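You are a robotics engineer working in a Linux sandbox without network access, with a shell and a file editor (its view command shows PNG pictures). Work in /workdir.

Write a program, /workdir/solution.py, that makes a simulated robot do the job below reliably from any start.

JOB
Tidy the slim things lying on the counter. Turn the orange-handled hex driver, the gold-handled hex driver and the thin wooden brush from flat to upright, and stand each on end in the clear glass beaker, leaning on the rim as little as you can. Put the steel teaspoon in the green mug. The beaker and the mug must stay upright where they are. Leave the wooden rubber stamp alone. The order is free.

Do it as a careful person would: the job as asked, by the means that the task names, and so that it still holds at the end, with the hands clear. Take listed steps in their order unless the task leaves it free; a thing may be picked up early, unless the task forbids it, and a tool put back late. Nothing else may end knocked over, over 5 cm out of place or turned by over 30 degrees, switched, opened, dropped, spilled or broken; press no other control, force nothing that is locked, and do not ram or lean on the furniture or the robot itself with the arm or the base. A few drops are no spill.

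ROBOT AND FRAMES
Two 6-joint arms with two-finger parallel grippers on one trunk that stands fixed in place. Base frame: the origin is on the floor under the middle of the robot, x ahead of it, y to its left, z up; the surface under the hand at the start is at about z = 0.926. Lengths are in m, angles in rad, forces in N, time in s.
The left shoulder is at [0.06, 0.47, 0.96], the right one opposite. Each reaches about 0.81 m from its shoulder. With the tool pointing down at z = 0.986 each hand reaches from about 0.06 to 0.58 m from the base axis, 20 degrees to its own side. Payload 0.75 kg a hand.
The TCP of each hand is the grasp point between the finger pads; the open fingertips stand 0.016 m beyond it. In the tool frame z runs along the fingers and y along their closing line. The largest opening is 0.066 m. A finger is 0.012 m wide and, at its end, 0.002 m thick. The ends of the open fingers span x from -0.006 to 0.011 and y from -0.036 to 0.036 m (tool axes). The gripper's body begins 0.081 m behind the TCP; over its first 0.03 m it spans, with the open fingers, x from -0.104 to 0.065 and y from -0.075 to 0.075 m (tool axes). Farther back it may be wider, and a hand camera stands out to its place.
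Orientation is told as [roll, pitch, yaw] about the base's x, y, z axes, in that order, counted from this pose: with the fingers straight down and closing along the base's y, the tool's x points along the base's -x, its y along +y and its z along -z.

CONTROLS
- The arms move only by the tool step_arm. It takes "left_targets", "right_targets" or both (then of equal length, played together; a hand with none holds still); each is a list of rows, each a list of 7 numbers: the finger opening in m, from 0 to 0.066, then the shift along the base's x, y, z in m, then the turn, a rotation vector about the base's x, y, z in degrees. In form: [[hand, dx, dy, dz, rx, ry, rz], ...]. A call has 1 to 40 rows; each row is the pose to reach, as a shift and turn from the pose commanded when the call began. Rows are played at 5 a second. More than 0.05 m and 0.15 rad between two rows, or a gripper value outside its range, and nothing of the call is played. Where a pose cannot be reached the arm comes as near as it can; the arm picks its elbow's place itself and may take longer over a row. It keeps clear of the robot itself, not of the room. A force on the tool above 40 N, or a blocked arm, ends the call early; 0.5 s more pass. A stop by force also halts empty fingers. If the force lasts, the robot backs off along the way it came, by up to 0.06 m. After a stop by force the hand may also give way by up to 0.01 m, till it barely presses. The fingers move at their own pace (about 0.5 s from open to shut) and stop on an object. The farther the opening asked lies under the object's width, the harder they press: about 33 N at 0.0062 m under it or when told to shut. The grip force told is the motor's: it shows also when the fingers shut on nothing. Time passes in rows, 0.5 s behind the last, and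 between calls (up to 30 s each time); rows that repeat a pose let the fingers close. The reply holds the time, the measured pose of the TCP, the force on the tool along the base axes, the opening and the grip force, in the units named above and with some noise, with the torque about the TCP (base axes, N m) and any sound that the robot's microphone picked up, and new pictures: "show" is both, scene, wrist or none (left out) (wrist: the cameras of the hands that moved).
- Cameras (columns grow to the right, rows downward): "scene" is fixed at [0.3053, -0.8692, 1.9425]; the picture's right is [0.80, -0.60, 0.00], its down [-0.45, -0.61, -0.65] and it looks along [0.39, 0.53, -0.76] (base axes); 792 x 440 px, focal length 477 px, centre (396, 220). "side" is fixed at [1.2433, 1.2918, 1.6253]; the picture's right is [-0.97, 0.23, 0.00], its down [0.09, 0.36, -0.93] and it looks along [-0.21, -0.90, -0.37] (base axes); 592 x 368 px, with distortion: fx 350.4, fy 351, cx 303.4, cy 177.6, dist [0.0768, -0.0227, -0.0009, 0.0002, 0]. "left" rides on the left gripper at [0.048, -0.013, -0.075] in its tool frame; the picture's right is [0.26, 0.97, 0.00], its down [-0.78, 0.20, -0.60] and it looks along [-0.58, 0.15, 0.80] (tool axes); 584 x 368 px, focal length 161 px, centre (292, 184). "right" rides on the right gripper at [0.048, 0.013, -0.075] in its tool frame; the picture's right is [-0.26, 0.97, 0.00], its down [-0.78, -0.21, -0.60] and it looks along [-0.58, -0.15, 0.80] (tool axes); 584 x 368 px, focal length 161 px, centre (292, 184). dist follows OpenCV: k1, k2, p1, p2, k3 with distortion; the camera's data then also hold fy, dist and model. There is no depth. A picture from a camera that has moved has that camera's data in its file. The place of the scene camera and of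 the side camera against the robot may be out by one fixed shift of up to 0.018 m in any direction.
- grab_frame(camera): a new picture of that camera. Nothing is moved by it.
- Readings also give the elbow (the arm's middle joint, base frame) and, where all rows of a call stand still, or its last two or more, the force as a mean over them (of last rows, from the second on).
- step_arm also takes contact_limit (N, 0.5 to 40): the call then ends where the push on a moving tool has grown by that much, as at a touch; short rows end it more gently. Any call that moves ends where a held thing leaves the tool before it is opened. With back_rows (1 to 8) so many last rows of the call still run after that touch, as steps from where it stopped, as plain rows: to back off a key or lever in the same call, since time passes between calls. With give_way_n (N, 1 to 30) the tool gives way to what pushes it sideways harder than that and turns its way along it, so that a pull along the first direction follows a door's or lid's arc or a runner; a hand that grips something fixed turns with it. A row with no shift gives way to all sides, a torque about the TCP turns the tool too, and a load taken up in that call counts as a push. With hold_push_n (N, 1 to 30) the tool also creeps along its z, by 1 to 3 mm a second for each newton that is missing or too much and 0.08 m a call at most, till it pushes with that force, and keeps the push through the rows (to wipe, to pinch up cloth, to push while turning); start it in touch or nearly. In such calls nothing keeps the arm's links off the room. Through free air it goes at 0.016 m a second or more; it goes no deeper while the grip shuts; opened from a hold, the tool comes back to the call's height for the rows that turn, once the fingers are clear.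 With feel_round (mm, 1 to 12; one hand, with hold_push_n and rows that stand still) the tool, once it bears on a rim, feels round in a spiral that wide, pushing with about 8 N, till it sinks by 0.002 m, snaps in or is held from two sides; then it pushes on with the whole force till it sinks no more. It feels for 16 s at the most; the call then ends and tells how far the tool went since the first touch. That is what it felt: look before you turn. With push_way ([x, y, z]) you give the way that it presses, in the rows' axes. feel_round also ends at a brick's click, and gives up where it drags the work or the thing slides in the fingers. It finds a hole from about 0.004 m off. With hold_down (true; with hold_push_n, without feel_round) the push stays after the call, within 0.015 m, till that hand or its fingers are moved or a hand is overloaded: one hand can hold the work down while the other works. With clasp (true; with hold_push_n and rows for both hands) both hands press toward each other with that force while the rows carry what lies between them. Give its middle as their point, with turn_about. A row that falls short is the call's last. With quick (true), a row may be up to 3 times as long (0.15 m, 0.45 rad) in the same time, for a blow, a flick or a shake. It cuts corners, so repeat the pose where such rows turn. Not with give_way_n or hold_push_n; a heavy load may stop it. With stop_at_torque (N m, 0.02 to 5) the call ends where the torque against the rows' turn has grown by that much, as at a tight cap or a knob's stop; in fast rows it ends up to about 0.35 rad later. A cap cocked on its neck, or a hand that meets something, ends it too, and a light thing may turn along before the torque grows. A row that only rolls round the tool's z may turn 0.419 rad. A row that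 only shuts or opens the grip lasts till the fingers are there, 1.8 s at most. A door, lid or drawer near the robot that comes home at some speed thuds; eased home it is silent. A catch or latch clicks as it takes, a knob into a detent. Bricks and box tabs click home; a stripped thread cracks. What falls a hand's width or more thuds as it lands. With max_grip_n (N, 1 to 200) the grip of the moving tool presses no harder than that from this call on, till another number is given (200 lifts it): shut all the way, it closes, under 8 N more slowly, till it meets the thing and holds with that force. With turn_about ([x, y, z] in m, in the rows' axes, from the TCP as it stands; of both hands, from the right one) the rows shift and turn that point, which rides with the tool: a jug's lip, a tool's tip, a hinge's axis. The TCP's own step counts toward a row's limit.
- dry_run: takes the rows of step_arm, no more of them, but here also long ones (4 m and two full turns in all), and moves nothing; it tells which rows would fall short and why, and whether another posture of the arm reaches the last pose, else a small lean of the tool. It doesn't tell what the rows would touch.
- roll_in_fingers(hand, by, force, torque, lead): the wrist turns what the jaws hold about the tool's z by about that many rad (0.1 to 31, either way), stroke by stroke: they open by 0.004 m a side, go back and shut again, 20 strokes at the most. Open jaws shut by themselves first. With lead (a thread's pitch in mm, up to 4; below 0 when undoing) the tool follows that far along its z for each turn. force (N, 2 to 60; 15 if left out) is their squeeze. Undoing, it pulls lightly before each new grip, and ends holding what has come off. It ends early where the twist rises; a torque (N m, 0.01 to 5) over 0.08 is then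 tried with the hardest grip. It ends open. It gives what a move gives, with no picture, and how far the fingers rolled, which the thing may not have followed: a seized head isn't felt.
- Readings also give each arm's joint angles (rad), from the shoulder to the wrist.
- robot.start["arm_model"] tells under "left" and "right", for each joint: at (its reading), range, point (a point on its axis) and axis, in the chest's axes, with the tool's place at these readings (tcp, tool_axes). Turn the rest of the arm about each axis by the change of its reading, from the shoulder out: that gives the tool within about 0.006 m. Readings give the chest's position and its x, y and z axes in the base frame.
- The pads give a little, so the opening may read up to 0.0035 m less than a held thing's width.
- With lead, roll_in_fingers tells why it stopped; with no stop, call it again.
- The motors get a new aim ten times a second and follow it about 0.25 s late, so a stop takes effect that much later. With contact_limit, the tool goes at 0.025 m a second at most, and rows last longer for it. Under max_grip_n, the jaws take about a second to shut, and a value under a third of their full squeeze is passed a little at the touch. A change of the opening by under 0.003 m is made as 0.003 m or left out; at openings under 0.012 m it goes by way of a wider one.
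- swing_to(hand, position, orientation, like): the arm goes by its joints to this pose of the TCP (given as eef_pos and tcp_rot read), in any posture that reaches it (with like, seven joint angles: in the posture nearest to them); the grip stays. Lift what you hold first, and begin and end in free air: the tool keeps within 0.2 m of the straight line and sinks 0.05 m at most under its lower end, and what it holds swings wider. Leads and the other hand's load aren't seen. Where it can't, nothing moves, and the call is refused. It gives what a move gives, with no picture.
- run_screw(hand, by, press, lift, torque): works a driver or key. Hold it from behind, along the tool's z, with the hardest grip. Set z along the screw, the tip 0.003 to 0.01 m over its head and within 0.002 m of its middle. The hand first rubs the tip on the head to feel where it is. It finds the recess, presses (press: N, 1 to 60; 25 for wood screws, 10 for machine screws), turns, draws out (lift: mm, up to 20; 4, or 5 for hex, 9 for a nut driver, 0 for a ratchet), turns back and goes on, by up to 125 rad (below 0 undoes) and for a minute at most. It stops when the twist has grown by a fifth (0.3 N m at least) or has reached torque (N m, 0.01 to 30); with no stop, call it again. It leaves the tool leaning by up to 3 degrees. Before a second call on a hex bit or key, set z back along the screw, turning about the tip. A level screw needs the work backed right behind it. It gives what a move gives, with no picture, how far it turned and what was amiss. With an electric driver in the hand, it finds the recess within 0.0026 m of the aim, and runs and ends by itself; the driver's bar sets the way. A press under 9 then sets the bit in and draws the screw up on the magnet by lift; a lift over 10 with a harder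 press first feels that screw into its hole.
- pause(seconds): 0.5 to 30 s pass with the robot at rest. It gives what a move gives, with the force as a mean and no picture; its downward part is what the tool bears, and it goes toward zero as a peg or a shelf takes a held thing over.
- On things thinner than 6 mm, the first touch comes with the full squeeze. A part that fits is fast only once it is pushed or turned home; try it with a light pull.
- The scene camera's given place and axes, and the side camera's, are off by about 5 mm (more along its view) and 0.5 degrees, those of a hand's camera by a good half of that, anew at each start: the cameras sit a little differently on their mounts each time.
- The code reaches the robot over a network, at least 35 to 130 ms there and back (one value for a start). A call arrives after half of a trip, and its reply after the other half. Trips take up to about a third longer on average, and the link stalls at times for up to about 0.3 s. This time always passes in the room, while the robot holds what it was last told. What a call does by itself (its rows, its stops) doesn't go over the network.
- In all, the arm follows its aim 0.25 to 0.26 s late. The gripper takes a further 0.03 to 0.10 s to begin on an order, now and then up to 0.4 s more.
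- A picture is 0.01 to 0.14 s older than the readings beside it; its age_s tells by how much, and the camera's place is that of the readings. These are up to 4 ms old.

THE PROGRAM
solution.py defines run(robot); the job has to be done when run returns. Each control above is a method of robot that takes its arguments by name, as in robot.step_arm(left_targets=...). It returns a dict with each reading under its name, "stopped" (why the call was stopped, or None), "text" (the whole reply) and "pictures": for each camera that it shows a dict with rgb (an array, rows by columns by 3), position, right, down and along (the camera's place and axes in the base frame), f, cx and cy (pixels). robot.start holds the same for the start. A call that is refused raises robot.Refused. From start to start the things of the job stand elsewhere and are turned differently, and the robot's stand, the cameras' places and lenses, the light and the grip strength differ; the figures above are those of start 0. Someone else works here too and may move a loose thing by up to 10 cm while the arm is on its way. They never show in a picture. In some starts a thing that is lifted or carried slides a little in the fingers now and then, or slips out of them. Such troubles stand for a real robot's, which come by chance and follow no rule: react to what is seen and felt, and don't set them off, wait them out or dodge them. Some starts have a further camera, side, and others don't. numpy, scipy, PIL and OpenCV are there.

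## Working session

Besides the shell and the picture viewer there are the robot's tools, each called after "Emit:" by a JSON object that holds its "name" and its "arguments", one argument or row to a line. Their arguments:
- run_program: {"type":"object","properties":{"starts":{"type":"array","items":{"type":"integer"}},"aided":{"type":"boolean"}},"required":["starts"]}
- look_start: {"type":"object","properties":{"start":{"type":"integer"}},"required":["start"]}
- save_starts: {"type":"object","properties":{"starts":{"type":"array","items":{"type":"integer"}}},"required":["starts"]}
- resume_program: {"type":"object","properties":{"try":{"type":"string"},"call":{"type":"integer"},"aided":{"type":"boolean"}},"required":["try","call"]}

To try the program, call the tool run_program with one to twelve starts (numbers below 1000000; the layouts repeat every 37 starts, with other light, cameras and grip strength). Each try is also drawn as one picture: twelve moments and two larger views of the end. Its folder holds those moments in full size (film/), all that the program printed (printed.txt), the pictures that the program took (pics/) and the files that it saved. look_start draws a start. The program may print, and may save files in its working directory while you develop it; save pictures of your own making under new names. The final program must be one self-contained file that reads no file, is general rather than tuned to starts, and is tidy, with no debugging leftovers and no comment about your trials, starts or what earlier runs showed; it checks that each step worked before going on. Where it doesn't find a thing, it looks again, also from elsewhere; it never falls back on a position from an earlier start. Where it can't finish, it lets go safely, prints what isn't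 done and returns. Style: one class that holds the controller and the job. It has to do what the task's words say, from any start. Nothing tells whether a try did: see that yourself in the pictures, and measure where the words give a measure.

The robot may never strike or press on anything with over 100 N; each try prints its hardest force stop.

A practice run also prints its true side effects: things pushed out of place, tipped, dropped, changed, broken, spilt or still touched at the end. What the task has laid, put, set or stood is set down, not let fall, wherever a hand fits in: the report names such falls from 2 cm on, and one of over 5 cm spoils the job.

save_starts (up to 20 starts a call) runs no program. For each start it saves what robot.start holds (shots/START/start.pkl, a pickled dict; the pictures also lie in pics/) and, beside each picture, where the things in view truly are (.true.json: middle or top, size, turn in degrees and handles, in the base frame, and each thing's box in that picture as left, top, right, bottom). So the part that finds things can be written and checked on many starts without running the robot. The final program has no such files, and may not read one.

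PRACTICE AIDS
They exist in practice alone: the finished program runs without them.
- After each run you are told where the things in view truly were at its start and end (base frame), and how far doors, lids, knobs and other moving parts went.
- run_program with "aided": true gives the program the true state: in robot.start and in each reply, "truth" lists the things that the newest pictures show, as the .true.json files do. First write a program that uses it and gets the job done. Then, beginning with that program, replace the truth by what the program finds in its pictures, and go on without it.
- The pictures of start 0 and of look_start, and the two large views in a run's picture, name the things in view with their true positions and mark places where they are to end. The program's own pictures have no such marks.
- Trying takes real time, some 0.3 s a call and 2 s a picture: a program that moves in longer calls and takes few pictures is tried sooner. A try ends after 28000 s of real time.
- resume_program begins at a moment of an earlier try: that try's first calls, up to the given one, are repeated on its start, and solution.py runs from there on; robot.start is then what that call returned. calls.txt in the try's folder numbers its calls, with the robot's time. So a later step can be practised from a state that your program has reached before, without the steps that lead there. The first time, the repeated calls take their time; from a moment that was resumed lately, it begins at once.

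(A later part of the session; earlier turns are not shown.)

```bash
cd /workdir; cat src/d_look.py src/e_plan.py
```

```text
    # Seeing

    def snapshot(self, hand):
        """Take a picture with a hand's camera."""
        picture = self.robot.grab_frame(camera=hand)['pictures'][hand]
        joints, other = self.joints(hand), OTHER[hand]
        tcp, axes = forward(hand, joints)[:2]
        given = self.given_camera(picture)
        mount = Record(eye=axes.T @ (given.eye - tcp), axes=axes.T @ given.axes,
                       focal=given.focal, centre=given.centre)
        view = Record(hand=hand, joints=joints, mount=mount, rgb=picture['rgb'], marks={},
                      opening=self.width(hand),
                      other_arm=self.spheres(other, self.joints(other), self.width(other)))
        self.develop(view)
        return view

    def develop(self, view):
        """Work out a view's camera and its colour maps, which leave out the robot itself."""
        view.camera = self.camera(view.hand, view.joints, view.mount)
        hidden = self.finger_mask(view.hand, view.opening, 4) | self.outline(view, *view.other_arm)
        hidden[[0, -1]] = hidden[:, [0, -1]] = True
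        pixels = np.argwhere(~hidden)[::7]
        ground = back_project(view.camera, pixels[:, ::-1], COUNTER)
        work = np.linalg.norm((ground[:, :2] - self.middle[:2]) * [1.5, 1], axis=1)
        nearest = np.argsort(np.nan_to_num(work, nan=9))[:max((work < 0.4).sum(), 800)]
        view.maps = colour_maps(view.rgb, tuple(pixels[nearest].T), hidden)
        plain = (view.maps[WARM] < 0.08) & (view.maps[STEEL] < 0.6) & ~hidden
        share = [cv2.blur(mask.astype(np.float32), (61, 61)) for mask in (plain, ~hidden)]
        view.near_plain = share[0] > 0.35 * share[1]
        view.maps[:, hidden] = np.nan

    @staticmethod
    def outline(view, centres, radii):
        """The pixels of a view that these spheres cover."""
        mask = np.zeros(view.rgb.shape[:2], np.uint8)
        for centre, radius in zip(centres, radii):
            sight = unit(centre - view.camera.eye)
            side = unit(np.cross(sight, view.camera.axes[:, 1]))
            pixels, depth = project(view.camera, centre + radius * (
                RING[:, :1] * side + RING[:, 1:2] * np.cross(sight, side)))
            if depth.min() > 0.01:
                cv2.fillConvexPoly(mask, cv2.convexHull(pixels.astype(np.int32)), 1)
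        return mask > 0

    def unblocked(self, view, thing, near=None):
        """The view without the other things, or without those that stand in front of a point."""
        centres, radii = self.covers([thing.name])
        if near is not None:
            front = (centres - near)[:, :2] @ unit((view.camera.eye - near)[:2]) > -0.005
            front &= centres[:, 2] > COUNTER + 0.01
            centres, radii = centres[front], radii[front]
        maps = np.where(self.outline(view, centres, radii), np.float32('nan'), view.maps)
        return Record(**{**vars(view), 'maps': maps})

    def find_fingers(self, hand, views):
        """Tell from the open fingers in these views how far the camera is off its given place."""
        arm, shadows = self.arms[hand], []
        for view in views:
            light = cv2.GaussianBlur(view.rgb.astype(np.float32).mean(axis=2), (0, 0), 0.6)
            dark = 1 - np.minimum(light / np.percentile(light[:130], 75), 1.2)
            shadows.append(Record(camera=arm.mount, maps=dark[None].astype(np.float32)))
        pose = fit(shadows, finger_shape(arm.mount, views[0].opening), np.eye(4),
                   np.array([0.004, 0.004, 0.004, 0, 0, 0]), 0, (12, 6, 3, 2))[0]
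        arm.shift = -pose[:3, 3]
        for view in views:
            self.develop(view)

    def match(self, thing, views, tolerance):
        """Mark a thing in those views that agree, within an angle, on where it is."""
        shape, slim, finds = thing.shape, thing.shape.length > 0, []
        centre, radius = (self.middle, 0.8) if thing.pose is None else (middle(thing), 0.6 * tolerance)
        for view in views:
            view.marks.pop(thing.name, None)
            poses = candidates(view, shape, centre, radius)
            if thing.pose is not None:
                poses = np.r_[poses, [thing.pose]]
            if len(poses):
                loose = [0.004, 0.004, 0.03 * tolerance, 0, 0.3 * tolerance * slim, 0.05 * slim]
                pose, like, seen = climb([view], shape, poses, loose, shape.length / 2, self.random)
                if like > 0.5 and seen > 0.45:
                    finds.append((view, pose, like * seen))
        if not finds:
            return
        poses = np.array([pose for _, pose, _ in finds])
        eyes = np.array([view.camera.eye for view, _, _ in finds])
        anchor = shape.length / 2 * X + shape.seed[1][2] * Z
        rays = unit(placed(poses, anchor[None])[:, 0] - eyes)
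        points = eyes + rays * ((COUNTER + shape.height + anchor[2] - eyes[:, 2]) / rays[:, 2])[:, None]
        agree = dot(unit(points[:, None] - eyes), rays) > np.cos(tolerance)
        if slim:
            agree &= poses[:, :3, 0] @ poses[:, :3, 0].T > np.cos(0.1 + 2.5 * tolerance)
        best = np.argmax(agree @ [weight for _, _, weight in finds])
        if agree[best].sum() < 2:
            return
        for (view, pose, _), agrees in zip(finds, agree[best]):
            if agrees:
                spread = [0.01, 0.01, 0.1 * tolerance, 0.3 * tolerance, tolerance, 0.1 * slim]
                view.marks[thing.name] = fit([view], shape, pose, spread, shape.length / 2)[1][0]
        angle = heading(poses[best, :3, 0])
        thing.pose = resting(shape, np.r_[(points[best] - anchor[0] * level(angle))[:2], angle])

    def adjust(self, views):
        """Fit both arms' errors and the places of the marked things to all marks at once."""
        things = [thing for thing in self.things.values() if any(thing.name in v.marks for v in views)]
        places = np.array([[*thing.pose[:2, 3], heading(thing.pose[:3, 0])] for thing in things])
        first_slack = 30 + places.size
        freedom = [[1, 1, 1e-4 if thing.shape.round else 1] for thing in things]
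        doubt = np.r_[ARM_DOUBT, ARM_DOUBT, np.ravel(freedom), np.tile(SLACK_DOUBT, len(views))]
        expected = np.r_[np.zeros(30), places.ravel(), np.zeros(6 * len(views))]
        values = np.r_[self.arms['left'].error, self.arms['right'].error, expected[30:]]
        steps = 1e-5 * np.eye(19, 18, -1)
        for scale in (30, 15, 8, 4, 2, 1, 1, 1, 1):
            normal, gradient = np.diag(doubt ** -2.0), (values - expected) / doubt ** 2
            for number, view in enumerate(views):
                arm = 15 * (view.hand == 'right') + np.arange(15)
                slack = first_slack + 6 * number + np.arange(6)
                camera = self.camera(view.hand, view.joints + values[slack], view.mount,
                                     values[arm] + steps[:, None, :15])
                for index, thing in enumerate(things):
                    marks = view.marks.get(thing.name, np.zeros((0, 8)))
                    place = 30 + 3 * index + np.arange(3)
                    poses = resting(thing.shape, values[place] + steps[:, 15:])
                    residual = misfit(camera, placed(poses, marks[:, :3]), marks)
                    slope = (residual[1:] - residual[0]) / 1e-5
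                    slope, columns = np.r_[slope, slope[:6]], np.r_[arm, place, slack]
                    weighted = 0.5 * slope * trust(residual[0] / scale)
                    normal[np.ix_(columns, columns)] += weighted @ slope.T
                    gradient[columns] += weighted @ residual[0]
            values -= np.linalg.solve(normal, gradient)
        self.arms['left'].error, self.arms['right'].error = values[:15], values[15:30]
        for thing, place in zip(things, values[30:first_slack].reshape(-1, 3)):
            thing.pose = resting(thing.shape, place)
        for view, slack in zip(views, values[first_slack:].reshape(-1, 6)):
            view.camera = self.camera(view.hand, view.joints + slack, view.mount)

    def calibrate(self, views, tolerances):
        for tolerance in tolerances:
            for name in RODS + ('beaker',) * (tolerance < 0.1):
                self.match(self.things[name], views, tolerance)
            self.adjust(views)

    def locate(self, thing, views, radius):
        """Look for a thing on the counter around its last place; tell whether it is there."""
        shape, slim = thing.shape, thing.shape.length > 0
        views = [self.unblocked(view, thing) for view in views]
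        centre = self.middle if thing.pose is None else middle(thing)
        expected, others = None if thing.state == 'lost' else thing.pose, []
        for view in views:
            poses = candidates(view, shape, centre, radius)
            if len(poses):
                order = np.argsort(-evidence(*likeness([view], shape, poses)))
                others.extend(poses[order[:400 // len(views)]])
        spread = np.array([0.003, 0.003, 0, 0, 0, 0.04 if slim else 0.3 * (not shape.round)])
        pose = identify(views, shape, expected, others, spread, shape.length / 2, self.random)[0]
        if pose is None:
            return False
        if thing.name == 'mug':
            pose = self.with_handle(thing, pose[:3, 3], views)
        self.footprints.extend(placed(pose, np.outer([0, shape.length], X))[:, :2])
        self.settle(thing, pose)
        return True

    def with_handle(self, mug, place, views):
        """The mug's pose at this place, turned to where green shows beside its body."""
        angles = np.linspace(0, 2 * np.pi, 48, endpoint=False)
        poses = frame(place, turn(Z, angles + (0 if mug.pose is None else heading(mug.pose[:3, 0]))))
        score = 1.0 * (angles == 0)
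        for view in views:
            body = self.outline(view, place + mug.shape.cover[:3, :3], [0.046] * 3)
            green = np.where(body, np.nan, view.maps[GREEN]) - 0.3
            score += np.nansum(look_up(green, *project(view.camera, placed(poses, MUG_HANDLE)),
                                       np.nan), axis=1)
        return poses[np.argmax(score)]

    def settle(self, thing, pose):
        """Note where a thing rests on the counter; what stands in it goes along."""
        for other in self.things.values():
            if other.state == 'standing' and getattr(other.shape, 'vessel', None) == thing.name:
                other.pose = frame(pose[:3, 3] - thing.pose[:3, 3], np.eye(3)) @ other.pose
        thing.pose, thing.state = pose, 'lying' if thing.shape.length else 'standing'

    def scan(self, hand, targets, weights, views, near):
        """Look at weighted points from a new side; those that were well seen lose weight."""
        earlier = np.array([view.joints for view in views if view.hand == hand] + [REST + 9])

        def sharpness(rays, seen):
            distance = np.linalg.norm(rays, axis=-1)
            return seen * np.minimum(1, near / distance) ** 2 * ramp(-rays[..., 2] / distance, 0.3, 0.7)

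        def merit(joints, rays, seen):
            apart = np.linalg.norm((joints[:, None] - earlier) * [2, 1.5, 1.5, 1, 1.5, 0.6], axis=-1)
            novelty = np.minimum(apart.min(axis=1), 2)
            return sharpness(rays, seen) @ weights / weights.sum() * (
                (0.2 + novelty) if near < 0.35 else (1 + 0.2 * novelty))

        self.travel(hand, self.viewpoint(hand, targets, merit, border=20))
        views.append(self.snapshot(hand))
        camera = views[-1].camera
        seen = np.isfinite(look_up(views[-1].maps[DARK], *project(camera, targets), np.nan))
        return weights * (1 - 0.6 * sharpness(targets - camera.eye, seen))

    def survey(self):
        """Look the counter over, calibrate both arms on what lies there and find everything."""
        views, weights = [], np.ones(len(WORK_AREA))
        for hand in OTHER:
            self.rest(hand)
        for hand in OTHER:
            for _ in range(3):
                weights = self.scan(hand, WORK_AREA, weights, views, 0.4)
            self.find_fingers(hand, views[-3:])
            self.rest(hand)
        self.calibrate(views, [0.17])
        for name in ('mug', 'beaker', 'spoon'):
            self.locate(self.things[name], views, 0.8)
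        places = np.array([middle(thing) for thing in self.things.values()
                           if thing.pose is not None and thing.name != 'mug'])
        targets = np.r_[places + 0.04 * X, places - 0.04 * X] if len(places) > 2 else WORK_AREA
        for hand in OTHER:
            for _ in range(4):
                self.scan(hand, targets, np.ones(len(targets)), views, 0.33)
            self.rest(hand)
        self.calibrate(views, [0.17, 0.06, 0.025])
        for thing in self.things.values():
            thing.state = 'lost'
        for name in ('mug', 'beaker', *RODS, 'stamp', 'spoon'):
            self.locate(self.things[name], views, 0.8)
        self.surveyed = True

    # Planning

    def strain(self, hand, tools, opening, ignore):
        """The cost of passing through the tool poses along the last axis; infinite if it cannot."""
        joints = self.solve(hand, tools[..., :3, 3], tools[..., :3, :3])
        room = joint_room(joints).min(axis=-1)
        possible = (room > 0.02) & (np.ptp(joints, axis=-2).max(axis=-1) < 1.0)
        gap = np.zeros(room.shape)
        gap[possible] = np.concatenate([
            self.clearance(hand, batch, opening, ignore, tips_down=True, alone=True).min(axis=-1)
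            for batch in np.array_split(joints[possible], possible.sum() // 300 + 1)])
        cost = (5 * ramp(room, 0.3, 0) ** 2 + 5 * ramp(gap, 0.016, 0) ** 2
                + 0.1 * joints[..., 0, 3] ** 2 + 0.03 * joints[..., 0, 5] ** 2)
        return np.where(gap > 0.002, cost, np.inf)

    def reach_cost(self, hand, thing, tools, opening):
        """The cost of bringing the fingers around a thing at these tool poses."""
        way = tools[..., None, :, :] @ frame(np.outer([0, -STAND_OFF], Z), np.eye(3))
        return self.strain(hand, way, opening, [thing.name])

    @staticmethod
    def pinches(thing, rough):
        """Ways to pinch a lying thing: the tool in its frame, and its pose in the shut fingers.

        A rough pinch only has to shift the thing; if it comes askew, it turns it as it shuts.
        """
        pinches = []
        for *point, width, cost in thing.shape.holds:
            if point[0] < RIM_HEIGHT and not rough:
                continue
            skew, roll, pitch, side = combinations(
                np.radians([0, -25, 25, -45, 45] if rough else [0]), np.radians(np.linspace(-30, 30, 9)),
                np.radians(np.arange(-50, 51, 10) if rough else np.arange(-8, 53, 7.5)), [0, np.pi])
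            square = turn(Y, pitch) @ TOOL_DOWN @ turn(Z, side)
            axes = turn(Z, skew) @ turn(X, roll) @ square
            opening = np.maximum(width + 0.01, AJAR) + 0.022 * np.abs(np.tan(skew))
            corner = 0.005 * np.abs(axes[:, 2, 0]) + (opening / 2 + 0.001) * np.abs(axes[:, 2, 1])
            depth = (thing.shape.height + point[2] - corner) / -axes[:, 2, 2]
            contact = FINGERTIP - np.outer(depth, Z)
            costs = (cost + (roll / 0.3) ** 2 + (skew / 0.4) ** 2 + 3 * ramp(depth, 0.005, 0.0015) ** 2
                     + ((pitch / 0.7) ** 2 if rough else ((pitch - 0.38) / 0.4) ** 2 + 0.5 * side))
            tools, laid = (frame(point - apply(turned, contact), turned)
                           for turned in (axes, turn(X, roll) @ square))
            held = frame(contact - apply(transposed(square), point), transposed(square))
            pinches += [Record(tool=tools[n], laid=laid[n], held=held[n], opening=opening[n],
                               cost=costs[n], width=width, along=point[0])
                        for n in np.flatnonzero(depth > 0.0015)]
        return sorted(pinches, key=lambda pinch: pinch.cost)

    def likely_hand(self, thing):
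        """The hand that will probably put a thing in its vessel."""
        place = self.middle if thing.pose is None else middle(thing)
        vessel = middle(self.things[thing.shape.vessel])
        return min(OTHER, key=lambda hand: np.linalg.norm(place - SHOULDER[hand])
                   + 10 * max(np.linalg.norm(vessel - SHOULDER[hand]) - 0.72, 0))

    def spot(self, thing, hand):
        """Where a thing is to stand, from the middle of its vessel.

        The rods share three spots near the wall; the one that faces the last rod's arm comes last.
        """
        if thing.name not in RODS:
            return np.zeros(3)
        centre = self.things['beaker'].pose[:3, 3]
        others = [self.things[name] for name in RODS if name != thing.name]
        shoulders = [SHOULDER[self.likely_hand(other)] for other in others if other.state != 'standing']
        gate = heading([SHOULDER[hand], *shoulders][-1] - centre)
        angles = np.linspace(-np.pi / 3, np.pi / 3, 41)
        spots = SPOT_RADIUS * level(gate + angles[:, None] + np.radians([0, 120, -120]))
        gaps = np.full(spots.shape[:2], 0.02)
        for other in others:
            if other.state == 'standing':
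                bulk = placed(other.pose, other.shape.bulk[:, :3]) - centre
                apart = np.linalg.norm((spots[..., None, :] - bulk)[..., :2], axis=-1)
                gaps = np.minimum(gaps, (apart - other.shape.bulk[:, 3]).min(axis=-1))
        needed = 1 + len(shoulders)
        best = np.argmax(np.sort(gaps)[:, -needed] - 0.002 * np.abs(angles))
        free = spots[best, np.argsort(gaps[best])[-needed:]]
        return min(free, key=lambda spot: spot @ sum(shoulders, -len(shoulders) * centre))

    def upright(self, thing, spot, spin):
        """The pose of a thing that stands on a spot in its vessel."""
        vessel = self.things[thing.shape.vessel]
        foot = vessel.pose[:3, 3] + spot + vessel.shape.floor * Z
        return frame(foot, turn(Z, spin) @ turn(Y, -np.pi / 2))

    def way_in(self, hand, thing, held, spot):
        """The best way to stand a thing, held so, on a spot: beside, over, down and away."""
        spins = np.linspace(0, 2 * np.pi, 48, endpoint=False)
        down = self.upright(thing, spot, spins) @ np.linalg.inv(held)
        back = -STAND_OFF * down[:, :3, 2]
        aside = 0.07 * unit(back * [1, 1, 0])
        rise = (RIM_HEIGHT + OVER_RIM - self.things[thing.shape.vessel].shape.floor) * Z
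        shifts = np.stack(np.broadcast_arrays(aside + rise, rise, 0 * rise, back), axis=1)
        tools = frame(down[:, None, :3, 3] + shifts, down[:, None, :3, :3])
        costs = self.strain(hand, tools, thing.shape.holds[0, 3] + LET_GO, [thing.name])
        bulk = thing.shape.bulk
        lane = np.linspace(tools[:, 0], tools[:, 1], 6) @ held
        gap = self.gaps(placed(lane, bulk[:, :3]), bulk[:, 3], [thing.name, thing.shape.vessel])
        costs += 8 * ramp(gap.min(axis=(0, 2)), 0.007, -0.003) ** 2
        if self.arms[hand].load:
            joints = self.solve(hand, tools[:, 0, :3, 3], tools[:, 0, :3, :3])
            costs += 0.3 * np.linalg.norm(joints - self.joints(hand), axis=1).clip(0, 1)
        best = np.argmin(costs)
        return Record(cost=costs[best], spin=spins[best], spot=spot, tools=tools[best])

    def berths(self, thing):
        """Free poses on the counter, inside the area that things have been seen to lie on."""
        x, y, angle = combinations(np.arange(0.38, 0.68, 0.03), np.arange(-0.6, 0.5, 0.04),
                                   np.linspace(0, 2 * np.pi, 16, endpoint=False))
        feet = np.c_[x, y] - thing.shape.length / 2 * level(angle)[:, :2]
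        poses = resting(thing.shape, np.c_[feet, angle])
        ends = placed(poses, np.outer([-0.01, thing.shape.length + 0.01], X))[..., :2]
        known = np.array(self.footprints)
        sides = [known * [0, 0.85] + [x, 0] for x in (0.39, 0.7)]
        area = Delaunay(np.concatenate([known, *sides]), qhull_options='QJ')
        poses = poses[(area.find_simplex(ends) >= 0).all(axis=1)]
        bulk = thing.shape.bulk
        gap = self.gaps(placed(poses, bulk[:, :3]), bulk[:, 3], [thing.name]).min(axis=1)
        return poses[gap > 0.022]

    def onward_costs(self, thing, poses):
        """Roughly what it costs to take a thing to its vessel from each of these poses.

        At a high price, it may also be shifted once more by the hand that reaches the vessel.
        """
        fine, rough = ([pinch for pinch in self.pinches(thing, rough) if pinch.tool[1, 1] ** 2 > 0.999]
                       for rough in (False, True))
        options = [(hand, pinch, self.way_in(hand, thing, pinch.held, self.spot(thing, hand)).cost)
                   for hand in OTHER for pinch in fine[:8]]
        able = min(OTHER, key=lambda hand: np.linalg.norm(
            middle(self.things[thing.shape.vessel]) - SHOULDER[hand]))
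        options += [(able, pinch, 12) for pinch in rough if abs(pinch.tool[0, 2]) > 0.6]
        costs = np.full(len(poses), np.inf)
        for hand, pinch, cost in options:
            dear = np.flatnonzero(costs > cost + pinch.cost + 1)
            costs[dear] = np.minimum(costs[dear], cost + pinch.cost + self.reach_cost(
                hand, thing, poses[dear] @ pinch.tool, 0.04))
        return costs

    def plan(self, thing):
        """The cheapest hand and pinch for a lying thing, and a berth if it has to be shifted first."""
        best = Record(cost=np.inf)
        for rough in (False, True):
            pinches = self.pinches(thing, rough)
            tools = thing.pose @ np.array([pinch.tool for pinch in pinches])
            if rough:
                if best.cost < 5:
                    break
                berths = self.berths(thing)
                onward = self.onward_costs(thing, berths) + 2.5 + 3 * np.linalg.norm(
                    placed(berths, np.outer([0, thing.shape.length], X)) - middle(thing), axis=-1).mean(-1)
            for hand in OTHER:
                costs = [pinch.cost for pinch in pinches] + self.reach_cost(hand, thing, tools, 0.025)
                for index in np.argsort(costs)[:25 if rough else None]:
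                    if costs[index] >= best.cost:
                        break
                    pinch, berth = pinches[index], None
                    if rough:
                        cost, berth = self.best_berth(hand, thing, pinch.laid, berths, onward)
                    else:
                        cost = self.way_in(hand, thing, pinch.held, self.spot(thing, hand)).cost
                    if costs[index] + cost < best.cost:
                        best = Record(cost=costs[index] + cost, hand=hand, pinch=pinch, berth=berth)
        return best

    def best_berth(self, hand, thing, laid, berths, onward):
        """The cheapest berth for a tool that is at this pose in the thing's frame, and its cost."""
        costs = onward + self.reach_cost(hand, thing, berths @ laid, 0.03)
        return (costs.min(), berths[np.argmin(costs)]) if len(costs) else (np.inf, None)
```

```bash
cd /workdir; cat src/f_job.py; cat dev/rp.py; cat runs/014_start0/trace.txt; cat runs/014_start6/trace.txt
```

```text
    # Keeping track of things

    def refresh(self, views):
        """Check that the things in close view are where they were, and follow any that moved."""
        for thing in self.things.values():
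            if thing.state != ('lying' if thing.shape.length else 'standing'):
                continue
            close = [self.unblocked(view, thing) for view in views
                     if np.linalg.norm(view.camera.eye - middle(thing)) < 0.4]
            if close:
                spread = np.array([0.002, 0.002, 0, 0, 0, 0.02])
                _, like, seen = climb(close, thing.shape, thing.pose[None], spread,
                                      thing.shape.length / 2, self.random)
                if like < 0.25 and seen > 0.7 and not self.locate(thing, views, 0.12):
                    thing.state = 'lost'

    def search(self, thing):
        """Look for a lost thing from ever new sides, first around its last place."""
        centre = self.middle if thing.pose is None else middle(thing)
        distance = np.linalg.norm((WORK_AREA - centre)[:, :2], axis=1)
        weights, views = 0.03 + np.exp(-(distance / 0.15) ** 2), []
        for _ in range(8):
            hand = min(OTHER, key=lambda hand: np.linalg.norm(WORK_AREA[np.argmax(weights)]
                                                              - SHOULDER[hand]))
            self.rest(OTHER[hand])
            weights = self.scan(hand, WORK_AREA, weights, views, 0.25)
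            if self.locate(thing, views, 0.8):
                if len(views) > 1:
                    return
                distance = np.linalg.norm((WORK_AREA - middle(thing))[:, :2], axis=1)
                weights = 0.01 + np.exp(-(distance / 0.12) ** 2)
            thing.state = 'lost'
        raise RuntimeError('it is not to be seen')

    def measure(self, hand, views):
        """Find how the load sits in the fingers; tell whether it was seen there."""
        load, tool = self.arms[hand].load, frame(*self.tool(hand))
        expected = tool @ load.pose
        views = [self.unblocked(view, load.thing, expected[:3, 3]) for view in views]
        spread = np.array([0.004, 0.001, 0.002, 0, 0.05, 0.015])
        slides = self.random.normal(0, [3, 1, 1, 0, 5, 1], (1500, 6)) * np.linspace(0, 1, 1500)[:, None]
        pose = identify(views, load.thing.shape, expected, nudged(expected, slides * spread, load.along),
                        spread, load.along, self.random)[0]
        if pose is not None:
            load.thing.pose, load.pose = pose, np.linalg.inv(tool) @ pose
        return pose is not None

    def inspect(self, thing, views):
        """Find how a thing stands in its vessel; tell whether it was seen there."""
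        shape, vessel = thing.shape, self.things[thing.shape.vessel]
        count = 4000
        feet, tops = (radius * np.sqrt(self.random.random((count, 1)))
                      * level(self.random.uniform(0, 2 * np.pi, count)) for radius in (0.025, 0.033))
        axis = unit(tops - feet + (RIM_HEIGHT - vessel.shape.floor) * Z)
        poses = self.upright(thing, feet, self.random.uniform(0, 2 * np.pi, count))
        poses[:, :3, :3] = turn(unit(np.cross(Z, axis)), np.arccos(axis[:, 2])) @ poses[:, :3, :3]
        views = [self.unblocked(view, thing, middle(vessel)) for view in views]
        pose = identify(views, shape, thing.pose if thing.state == 'standing' else None, poses,
                        np.array([0.0005, 0.002, 0.002, 0, 0.03, 0.03]), shape.length / 3, self.random)[0]
        if pose is not None:
            thing.pose, thing.state = pose, 'standing'
        return pose is not None

    # The job

    def move_tool(self, hand, tool, back=0.0, **manner):
        """Glide to a tool pose, or to so far behind it."""
        self.glide(hand, tool[:3, 3] - back * tool[:3, 2], tool[:3, :3], **manner)

    def approach(self, hand, tool, back=0.0):
        """Travel to a tool pose, or to so far behind it."""
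        self.travel(hand, self.solve(hand, tool[:3, 3] - back * tool[:3, 2], tool[:3, :3]))

    def pick(self, hand, thing, pinch):
        """Pinch a lying thing, looking again on the way down, and lift it."""
        arm = self.arms[hand]
        self.grip(hand, max(pinch.opening, 0.036))
        self.approach(hand, thing.pose @ pinch.tool, STAND_OFF)
        for back in (0.02, 0.004, None):
            expected, views = thing.pose, [self.snapshot(hand)]
            if not self.locate(thing, views, 0.12 if back == 0.02 else 0.01):
                thing.state = 'lost'
                raise RuntimeError('it is not where it was')
            if back == 0.02:
                self.refresh(views)
            ends = np.outer([0, thing.shape.length], X)
            if np.linalg.norm(placed(thing.pose, ends) - placed(expected, ends), axis=1).max() > 0.02:
                raise RuntimeError('it has been moved')
            if back is not None:
                arm.opening = pinch.opening + (0.01 if back == 0.02 else 0)
                self.move_tool(hand, thing.pose @ pinch.tool, back, settle=True)
        tool = thing.pose @ pinch.tool
        self.glide(hand, tool[:3, 3] - 0.003 * Z, tool[:3, :3], step=0.003, settle=True)
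        self.grip(hand, SHUT)
        if not pinch.width / 3 < self.width(hand) < pinch.width + 0.004:
            raise RuntimeError('the fingers missed it')
        thing.state = 'held'
        arm.load = Record(thing=thing, pose=pinch.held, along=pinch.along, width=self.width(hand))
        self.glide(hand, self.tool(hand)[0] + 0.03 * Z - 0.025 * tool[:3, 2])

    def let_go(self, hand, state):
        """Open the fingers a little and draw them back."""
        load = self.arms[hand].load
        load.thing.pose, load.thing.state = frame(*self.tool(hand)) @ load.pose, state
        self.arms[hand].load = None
        self.grip(hand, max(load.width + LET_GO, AJAR))
        self.move_tool(hand, frame(*self.tool(hand)), STAND_OFF, step=0.006)

    def lay(self, hand, berth, laid):
        """Lay the load on the counter, with the tool at the given pose in the thing's frame."""
        thing, tool = self.arms[hand].load.thing, berth @ laid
        self.approach(hand, tool, STAND_OFF)
        self.refresh([self.snapshot(hand)])
        bulk = thing.shape.bulk
        if self.gaps(placed(berth, bulk[:, :3]), bulk[:, 3]).min() < 0.01:
            raise RuntimeError('its berth is taken')
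        self.move_tool(hand, tool, 0.012, settle=True)
        self.move_tool(hand, tool, 0.001, step=0.003, settle=True)
        self.let_go(hand, 'lying')
        thing.pose = berth
        if not self.locate(thing, [self.snapshot(hand)], 0.05):
            thing.state = 'lost'

    def watch(self, hand, vessel, poses, across):
        """Aim a hand's camera at a vessel and at a slim thing in these poses, the last one in it."""
        centre = vessel.pose[:3, 3]
        rods = placed(poses[::-1], np.outer([0.005, 0.04, 0.08, 0.15], X)).reshape(-1, 3)
        targets = np.r_[centre + RIM_HEIGHT * Z + RIM_RADIUS * RING[::5], rods]

        def merit(joints, rays, seen):
            sight = rays[:, :4].mean(axis=1)
            distance, sight = np.linalg.norm(sight, axis=-1), unit(sight)
            return (seen.mean(axis=1) ** 3 * np.minimum(1, 0.22 / distance) * ramp(distance, 0.12, 0.2)
                    * (0.5 + np.abs(sight @ across)) * ramp(-sight[:, 2], 0.25, 0.6))

        self.travel(hand, self.viewpoint(hand, targets, merit, [vessel.name], 25, 7))

    def look_in(self, hand, vessel):
        """See the vessel and the load with both hands' cameras."""
        views = [self.snapshot(OTHER[hand]), self.snapshot(hand)]
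        if not self.locate(vessel, views, 0.12):
            vessel.state = 'lost'
            raise RuntimeError(f'the {vessel.name} is not where it was')
        if not self.measure(hand, views):
            raise RuntimeError('it is not to be seen in the fingers')

    def insert(self, hand):
        """Turn the load upright beside its vessel, take it in and let it stand."""
        arm, load = self.arms[hand], self.arms[hand].load
        thing, vessel = load.thing, self.things[load.thing.shape.vessel]
        for attempt in range(4):
            way = self.way_in(hand, thing, load.pose, self.spot(thing, hand))
            if way.cost == np.inf or attempt == 3:
                raise RuntimeError(f'no way into the {vessel.name}')
            joints = self.solve(hand, way.tools[:, :3, 3], way.tools[:, :3, :3])
            offset = way.tools[0, :3, 3] - self.tool(hand)[0]
            if attempt and np.abs(joints[0] - self.joints(hand)).max() < 0.4 and offset @ offset < 0.001:
                break
            self.travel(hand, joints[0])
            arm.booked = list(joints[[1, 3, 2]])
            self.watch(OTHER[hand], vessel, way.tools[:3] @ load.pose, way.tools[2, :3, 1])
            arm.booked = []
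            self.look_in(hand, vessel)
        self.set_down(hand, way, [RIM_HEIGHT + OVER_RIM - vessel.shape.floor, 0.05, 0.009])

    def set_down(self, hand, way, heights):
        """Line the load up over its spot at each height, by sight, then stand it there and let go."""
        load = self.arms[hand].load
        thing, vessel = load.thing, self.things[load.thing.shape.vessel]
        heights, stage = [*heights, -0.001], 0
        for look in range(16):
            tool = self.upright(thing, way.spot + heights[stage] * Z, way.spin) @ np.linalg.inv(load.pose)
            if self.clearance(hand, self.solve(hand, tool[:3, 3], tool[:3, :3]), load.width) < -0.001:
                raise RuntimeError('it has slid too far in the fingers')
            self.move_tool(hand, tool, step=0.006, settle=True)
            self.look_in(hand, vessel)
            miss = thing.pose[:3, 3] - self.upright(thing, way.spot, way.spin)[:3, 3]
            slack = (1 + 0.05 * look) * (1 if thing.name in RODS else 2.5)
            off = max(np.linalg.norm(miss[:2]) / 0.0025, lean(thing) / 0.03) / slack
            print('   h', heights[stage], (miss * 1000).round(1), np.degrees(thing.pose[:2, 0]).round(1), np.round(identify.last, 2))
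            if heights[stage] > 0:
                stage += off < 1
            elif off > 1.4:
                stage -= 1
            elif miss[2] < 0.0015 * slack:
                break
        else:
            raise RuntimeError('it does not come to stand')
        self.let_go(hand, 'standing')
        seen = self.inspect(thing, [self.snapshot(OTHER[hand]), self.snapshot(hand)])
        print('  stands', seen, (thing.pose[:3, 3] - vessel.pose[:3, 3]).round(4), np.degrees(thing.pose[:2, 0]).round(1), np.round(identify.last, 2))

    def advance(self, thing):
        """Take a thing one step further: find it, shift it or put it in its vessel."""
        for needed in (self.things[thing.shape.vessel], thing):
            if needed.state == 'lost':
                self.search(needed)
        plan = self.plan(thing)
        if plan.cost == np.inf:
            raise RuntimeError('no hand can get at it')
        self.rest(OTHER[plan.hand])
        self.grip(OTHER[plan.hand], WIDE)
        self.pick(plan.hand, thing, plan.pinch)
        if plan.berth is None:
            self.insert(plan.hand)
        else:
            self.lay(plan.hand, plan.berth, plan.pinch.laid)

    def recover(self):
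        for hand, arm in self.arms.items():
            arm.booked = []
            if arm.load:
                raise SystemError('holding')
            if self.tool(hand)[0][2] < COUNTER + 0.04:
                self.grip(hand, max(self.width(hand) + LET_GO, AJAR))
                self.move_tool(hand, frame(*self.tool(hand)), STAND_OFF)

    def work(self):
        self.survey()
        for name in (*RODS, 'spoon'):
            thing = self.things[name]
            for _ in range(5):
                if thing.state == 'standing':
                    break
                try:
                    self.advance(thing)
                except RuntimeError as trouble:
                    print(f'{name}: {trouble}')
                    self.recover()
        for hand in OTHER:
            self.rest(hand)


def run(robot):
    Tidier(robot).work()
from off import *
np.set_printoptions(suppress=True,linewidth=200,legacy='1.25')
class Run:
    def __init__(r,name):
        r.dir=glob.glob(f'/workdir/runs/{name}*')[0]; D=pickle.load(open(r.dir+'/log.pkl','rb')); r.log,r.calls,r.start=D['log'],D['calls'],D['start']; r.s=Tidier(r)
    def grab_frame(r,camera): return r.cur
    def restore(r,i):
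        e=r.log[i]; s=r.s; s.reply=e['reply']; s.surveyed=True
        for n,(st,p) in e['things'].items(): s.things[n].state=st; s.things[n].pose=None if p is None else p.copy()
        s.footprints=[p for t in s.things.values() if t.pose is not None for p in placed(t.pose,np.outer([0,t.shape.length],X))[:,:2]]
        for h,a in e['arms'].items():
            A=s.arms[h]; A.error=a['error']; A.shift=a['shift']; L=a['load']; A.load=L and Record(thing=s.things[L['name']],**{k:v for k,v in L.items() if k!='name'})
        return s
    def view(r,i,cal=None):
        s=r.restore(i); e=r.log[i]; r.cur=r.calls[e['call']][2]
        if cal is not None:
            for h,a in r.log[cal]['arms'].items(): s.arms[h].error=a['error']; s.arms[h].shift=a['shift']
        v=s.snapshot(e['hand']); v.truth=r.cur.get('truth'); v.index=i; return v
    def case(r,i):
        "views of entry i and the state before it"
        V=[r.view(j,i) for j in r.log[i]['views']]; return r.restore(i-1),V
    def show(r,i,size=150,scale=3,pose=None,channel=None):
        e=r.log[i]; s,V=r.case(i); n=e['name']; pose=e['things'][n][1] if pose is None else pose
        return [crop(v,n,pose,'#%d %s %s'%(i,e['kind'],np.round(e['like'],2)),size,scale,channel) for v in V]
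def crop(v,n,pose,txt='',size=150,scale=3,channel=None):
    sh=SHAPES[n]; c=project(v.camera,placed(pose,(sh.length/2*X+(0 if sh.length else 0.05*Z))[None]))[0][0]
    w=Record(**vars(v))
    if channel is not None: w.rgb=np.repeat((np.nan_to_num(v.maps[channel],nan=0.3).clip(0,1)*255)[...,None],3,2).astype(np.uint8)
    else: w.rgb=np.where(np.isnan(v.maps[0])[...,None],v.rgb//2+[0,0,40],v.rgb).astype(np.uint8)
    im=draw(w,[(n,pose,'')],[trace(v,sh,pose,2.5)] if len(sh.bars) else [],scale)
    x,y=int(np.clip(c[0]-size/2,0,584-size))*scale,int(np.clip(c[1]-size/2,0,368-size))*scale
    im=im[y:y+size*scale,x:x+size*scale].copy(); cv2.putText(im,txt,(3,12),0,0.45,(0,255,255),1); return im
if __name__=='__main__':
    r=Run(sys.argv[1]); size=int(sys.argv[2]); ims=[im for i in sys.argv[3:] for im in r.show(int(i),size,max(1,450//size))]
    sheet(ims,'/workdir/dev/a.png',min(4,len(ims)))
21 #6 locate mug True [0.79 1.11 0.  ] [ 0.4634 -0.0746  0.926 ] [-0.991  0.131  0.   ]
21 #7 locate beaker True [0.98 3.21 0.  ] [0.5274 0.0638 0.926 ] [1. 0. 0.]
21 #8 locate spoon True [0.93 2.87 0.  ] [ 0.5222 -0.3716  0.933 ] [-0.704  0.71   0.   ]
40 #17 locate mug True [0.61 5.18 0.  ] [ 0.4618 -0.0659  0.926 ] [-1.  0.  0.]
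40 #18 locate beaker True [0.91 9.18 0.  ] [0.5246 0.0707 0.926 ] [1. 0. 0.]
40 #19 locate orange driver True [0.94 7.1  0.  ] [0.6351 0.2133 0.934 ] [-0.896 -0.445  0.   ]
40 #20 locate gold driver True [0.96 5.19 0.  ] [0.6328 0.3446 0.934 ] [-0.999  0.051  0.   ]
40 #21 locate brush True [0.99 4.59 0.  ] [ 0.5598 -0.1473  0.9315] [-0.964 -0.267  0.   ]
40 #22 locate stamp True [0.98 6.39 0.  ] [0.6901 0.0095 0.926 ] [ 0.995 -0.102  0.   ]
40 #23 locate spoon True [0.97 5.72 0.  ] [ 0.525  -0.3644  0.933 ] [-0.716  0.698  0.   ]
40 plan orange driver left 1.8 s122 p7 r15  None
41 grip right 0.066 0.0659 tipz 278.1
42 grip left 0.036 0.036 tipz 269.5
44 #25 locate orange driver True [0.93 0.72 0.  ] [0.6348 0.2127 0.934 ] [-0.894 -0.447  0.   ]
46 glide left [0.516 0.162 0.964] err [-1.3  1.1 -4.2] [ 0.4  0.3 -0.1] tipz 17.5 F [-15.5, 10.1, -4.3]
47 #27 locate orange driver True [0.9  0.65 0.  ] [0.6345 0.2127 0.934 ] [-0.895 -0.445  0.   ]
49 glide left [0.519 0.16  0.948] err [ 0.  -0.1  0.2] [-0.  -0.1 -0.4] tipz 6.7 F [4.0, -1.7, -5.7]
50 #29 locate orange driver True [0.78 0.41 0.  ] [0.634  0.2131 0.934 ] [-0.89  -0.456  0.   ]
52 glide left [0.52  0.158 0.942] err [0.4 0.8 1.5] [-0.2 -0.2  0.3] tipz 1.1 F [-18.4, 15.4, -0.1]
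53 grip left 0.0 0.0025 tipz 0.3
20 #6 locate mug True [0.89 2.94 0.  ] [ 0.6569 -0.0878  0.926 ] [ 0.991 -0.131  0.   ]
20 #7 locate beaker True [0.9  2.13 0.  ] [ 0.5494 -0.0066  0.926 ] [1. 0. 0.]
20 #8 locate spoon True [0.79 2.5  0.  ] [ 0.5237 -0.3645  0.933 ] [0.876 0.483 0.   ]
40 #17 locate mug True [0.95 6.95 0.  ] [ 0.6579 -0.0864  0.926 ] [ 0.991 -0.131  0.   ]
40 #18 locate beaker True [0.88 6.86 0.  ] [ 0.5506 -0.0058  0.926 ] [1. 0. 0.]
40 #19 locate orange driver True [0.78 6.87 0.  ] [0.6344 0.2266 0.934 ] [-0.664 -0.747  0.   ]
40 #20 locate gold driver True [0.71 5.55 0.  ] [0.5193 0.3943 0.934 ] [ 0.528 -0.849  0.   ]
40 #21 locate brush True [0.97 6.57 0.  ] [ 0.6156 -0.1596  0.9315] [-0.979 -0.204  0.   ]
40 #22 locate stamp True [0.97 5.5  0.  ] [7.505e-01 3.000e-04 9.260e-01] [-1.     0.016  0.   ]
40 #23 locate spoon True [0.88 5.08 0.  ] [ 0.5252 -0.3639  0.933 ] [0.873 0.488 0.   ]
40 plan orange driver left 1.1 s122 p22 r15  None
41 grip right 0.066 0.066 tipz 278.9
42 grip left 0.036 0.036 tipz 277.3
44 #25 locate orange driver True [0.95 0.79 0.  ] [0.6337 0.2259 0.934 ] [-0.665 -0.747  0.   ]
46 glide left [0.537 0.129 0.962] err [ 0.   0.8 -1.7] [ 0.3  0.1 -0. ] tipz 20.0 F [-20.9, 19.6, -5.3]
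47 #27 locate orange driver True [0.93 0.72 0.  ] [0.6335 0.2259 0.934 ] [-0.665 -0.747  0.   ]
49 glide left [0.544 0.131 0.948] err [-0.2  0.9 -1.9] [-0.   0.2  0.3] tipz 5.4 F [18.6, -16.5, -0.9]
50 #29 locate orange driver True [0.82 0.48 0.  ] [0.6338 0.2263 0.934 ] [-0.663 -0.748  0.   ]
52 glide left [0.546 0.131 0.941] err [ 0.2 -1.4  3.7] [-0.2 -0.4 -0.2] tipz 4.5 F [-24.2, 19.1, 2.3]
53 grip left 0.0 0.0024 tipz 3.7
54 glide left [0.536 0.126 0.996] err [-1.  -0.7 -0.9]  tipz 55.1 F [-0.9, 3.3, -11.6]
58 #32 locate beaker True [0.74 0.71 0.  ] [ 0.55   -0.0063  0.926 ] [1. 0. 0.]
58 #33 measure orange driver True [0.95 1.2  0.  ] tip in thing [122.4   0.3  -6.4] pitch 21.6 yaw -0.1
60 glide left [ 0.558 -0.008  1.167] err [ 0.6 -0.9 -0.6] [-0.3  0.1 -0. ] tipz 231.8 F [22.0, -29.5, 11.0]
62 #36 locate beaker True [0.74 0.56 0.  ] [ 0.5499 -0.0063  0.926 ] [1. 0. 0.]
62 #37 measure orange driver True [0.96 1.24 0.  ] tip in thing [ 1.235e+02 -1.000e-01 -6.400e+00] pitch 22.1 yaw 0.0
64 glide left [ 0.558 -0.008  1.113] err [ 0.   0.3 -0.5] [ 0.4 -0.1  0.1] tipz 177.0 F [7.8, -9.5, -3.9]
66 #40 locate beaker True [0.62 0.66 0.  ] [ 0.55  -0.006  0.926] [1. 0. 0.]
66 #41 measure orange driver True [0.8  1.04 0.  ] tip in thing [124.4   0.6  -6.7] pitch 21.3 yaw 0.6
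68 glide left [ 0.559 -0.007  1.072] err [-0.7 -0.7 -6.1] [ 0.1  0.3 -0.1] tipz 131.3 F [14.6, -19.3, -2.0]
70 #44 locate beaker True [0.54 0.96 0.  ] [ 0.5497 -0.0064  0.926 ] [1. 0. 0.]
70 #45 measure orange driver True [0.74 1.01 0.  ] tip in thing [123.5   0.5  -6.9] pitch 21.5 yaw 0.1
72 glide left [ 0.559 -0.008  1.061] err [ 0.1 -0.4  1.1] [-0.   0.1 -0.3] tipz 127.5 F [-11.8, 15.6, -0.6]
74 #48 locate beaker True [0.46 0.91 0.  ] [ 0.5499 -0.0063  0.926 ] [1. 0. 0.]
74 #49 measure orange driver True [0.75 1.01 0.  ] tip in thing [122.6   0.3  -6.8] pitch 21.4 yaw 0.3
75 grip left 0.0144 0.0144 tipz 128.1
76 glide left [0.516 0.01  1.082] err [ 0.4  0.8 -2.3] [0.1 0.3 0.2] tipz 144.2 F [15.3, -19.1, 0.0]
78 #52 inspect orange driver True [0.79 1.18 0.  ] [ 0.5656 -0.0118  0.9311] [0.005 0.004 1.   ]
78 plan gold driver left 1.5 s122 p7 r15  None
80 grip right 0.066 0.066 tipz 279.3
81 grip left 0.036 0.0364 tipz 145.3
83 #54 locate gold driver True [0.8  0.72 0.  ] [0.5196 0.3931 0.934 ] [ 0.531 -0.847  0.   ]
85 glide left [0.581 0.28  0.964] err [ 0.1  1.4 -2.5] [0.1 0.2 0.1] tipz 19.2 F [6.6, -2.3, 7.0]
86 #56 locate gold driver True [0.81 0.65 0.  ] [0.5193 0.3927 0.934 ] [ 0.535 -0.845  0.   ]
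88 glide left [0.584 0.283 0.948] err [ 0.   0.6 -2.8] [ 0.   0.1 -0.1] tipz 3.6 F [32.4, -15.0, 3.0]
89 #58 locate gold driver True [0.62 0.4  1.  ] [0.5889 0.286  0.934 ] [-0.575  0.818  0.   ]
90 grip left 0.0256 0.0252 tipz 4.7
91 glide left [0.576 0.272 0.995] err [ 0.7  1.2 -0.1] [-0.1 -0.  -0.2] tipz 52.6 F [-30.3, 16.4, -10.4]
91 plan gold driver left 0.3 s122 p22 r0  None
92 grip right 0.066 0.066 tipz 278.1
93 grip left 0.036 0.0364 tipz 52.9
95 #60 locate gold driver True [0.92 0.69 1.  ] [0.5187 0.3956 0.934 ] [ 0.53  -0.848  0.   ]
95 plan gold driver left 1.5 s122 p7 r15  None
96 grip right 0.066 0.066 tipz 278.6
97 grip left 0.036 0.0364 tipz 49.2
99 #62 locate gold driver True [0.79 0.72 0.  ] [0.5194 0.3931 0.934 ] [ 0.532 -0.847  0.   ]
101 glide left [0.581 0.28  0.964] err [-2.2  1.5 -3.3] [0.3 0.5 0.3] tipz 18.4 F [23.1, -11.1, 0.9]
102 #64 locate gold driver True [0.79 0.72 0.  ] [0.5201 0.3931 0.934 ] [ 0.529 -0.849  0.   ]
104 glide left [0.584 0.283 0.948] err [ 0.8  0.9 -1.2] [-0.1 -0.2 -0. ] tipz 5.2 F [31.1, -14.6, 3.3]
105 #66 locate gold driver True [0.65 0.41 0.  ] [0.5183 0.3915 0.934 ] [ 0.55  -0.835  0.   ]
107 glide left [0.585 0.284 0.942] err [1.7 0.6 3.5] [-0.1 -0.5  0.2] tipz 3.1 F [-16.1, 5.9, 3.9]
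108 grip left 0.0 0.0024 tipz 2.6
109 glide left [0.585 0.278 0.999] err [ 0.4  0.6 -0.9]  tipz 55.6 F [-31.7, 15.9, -11.7]
```

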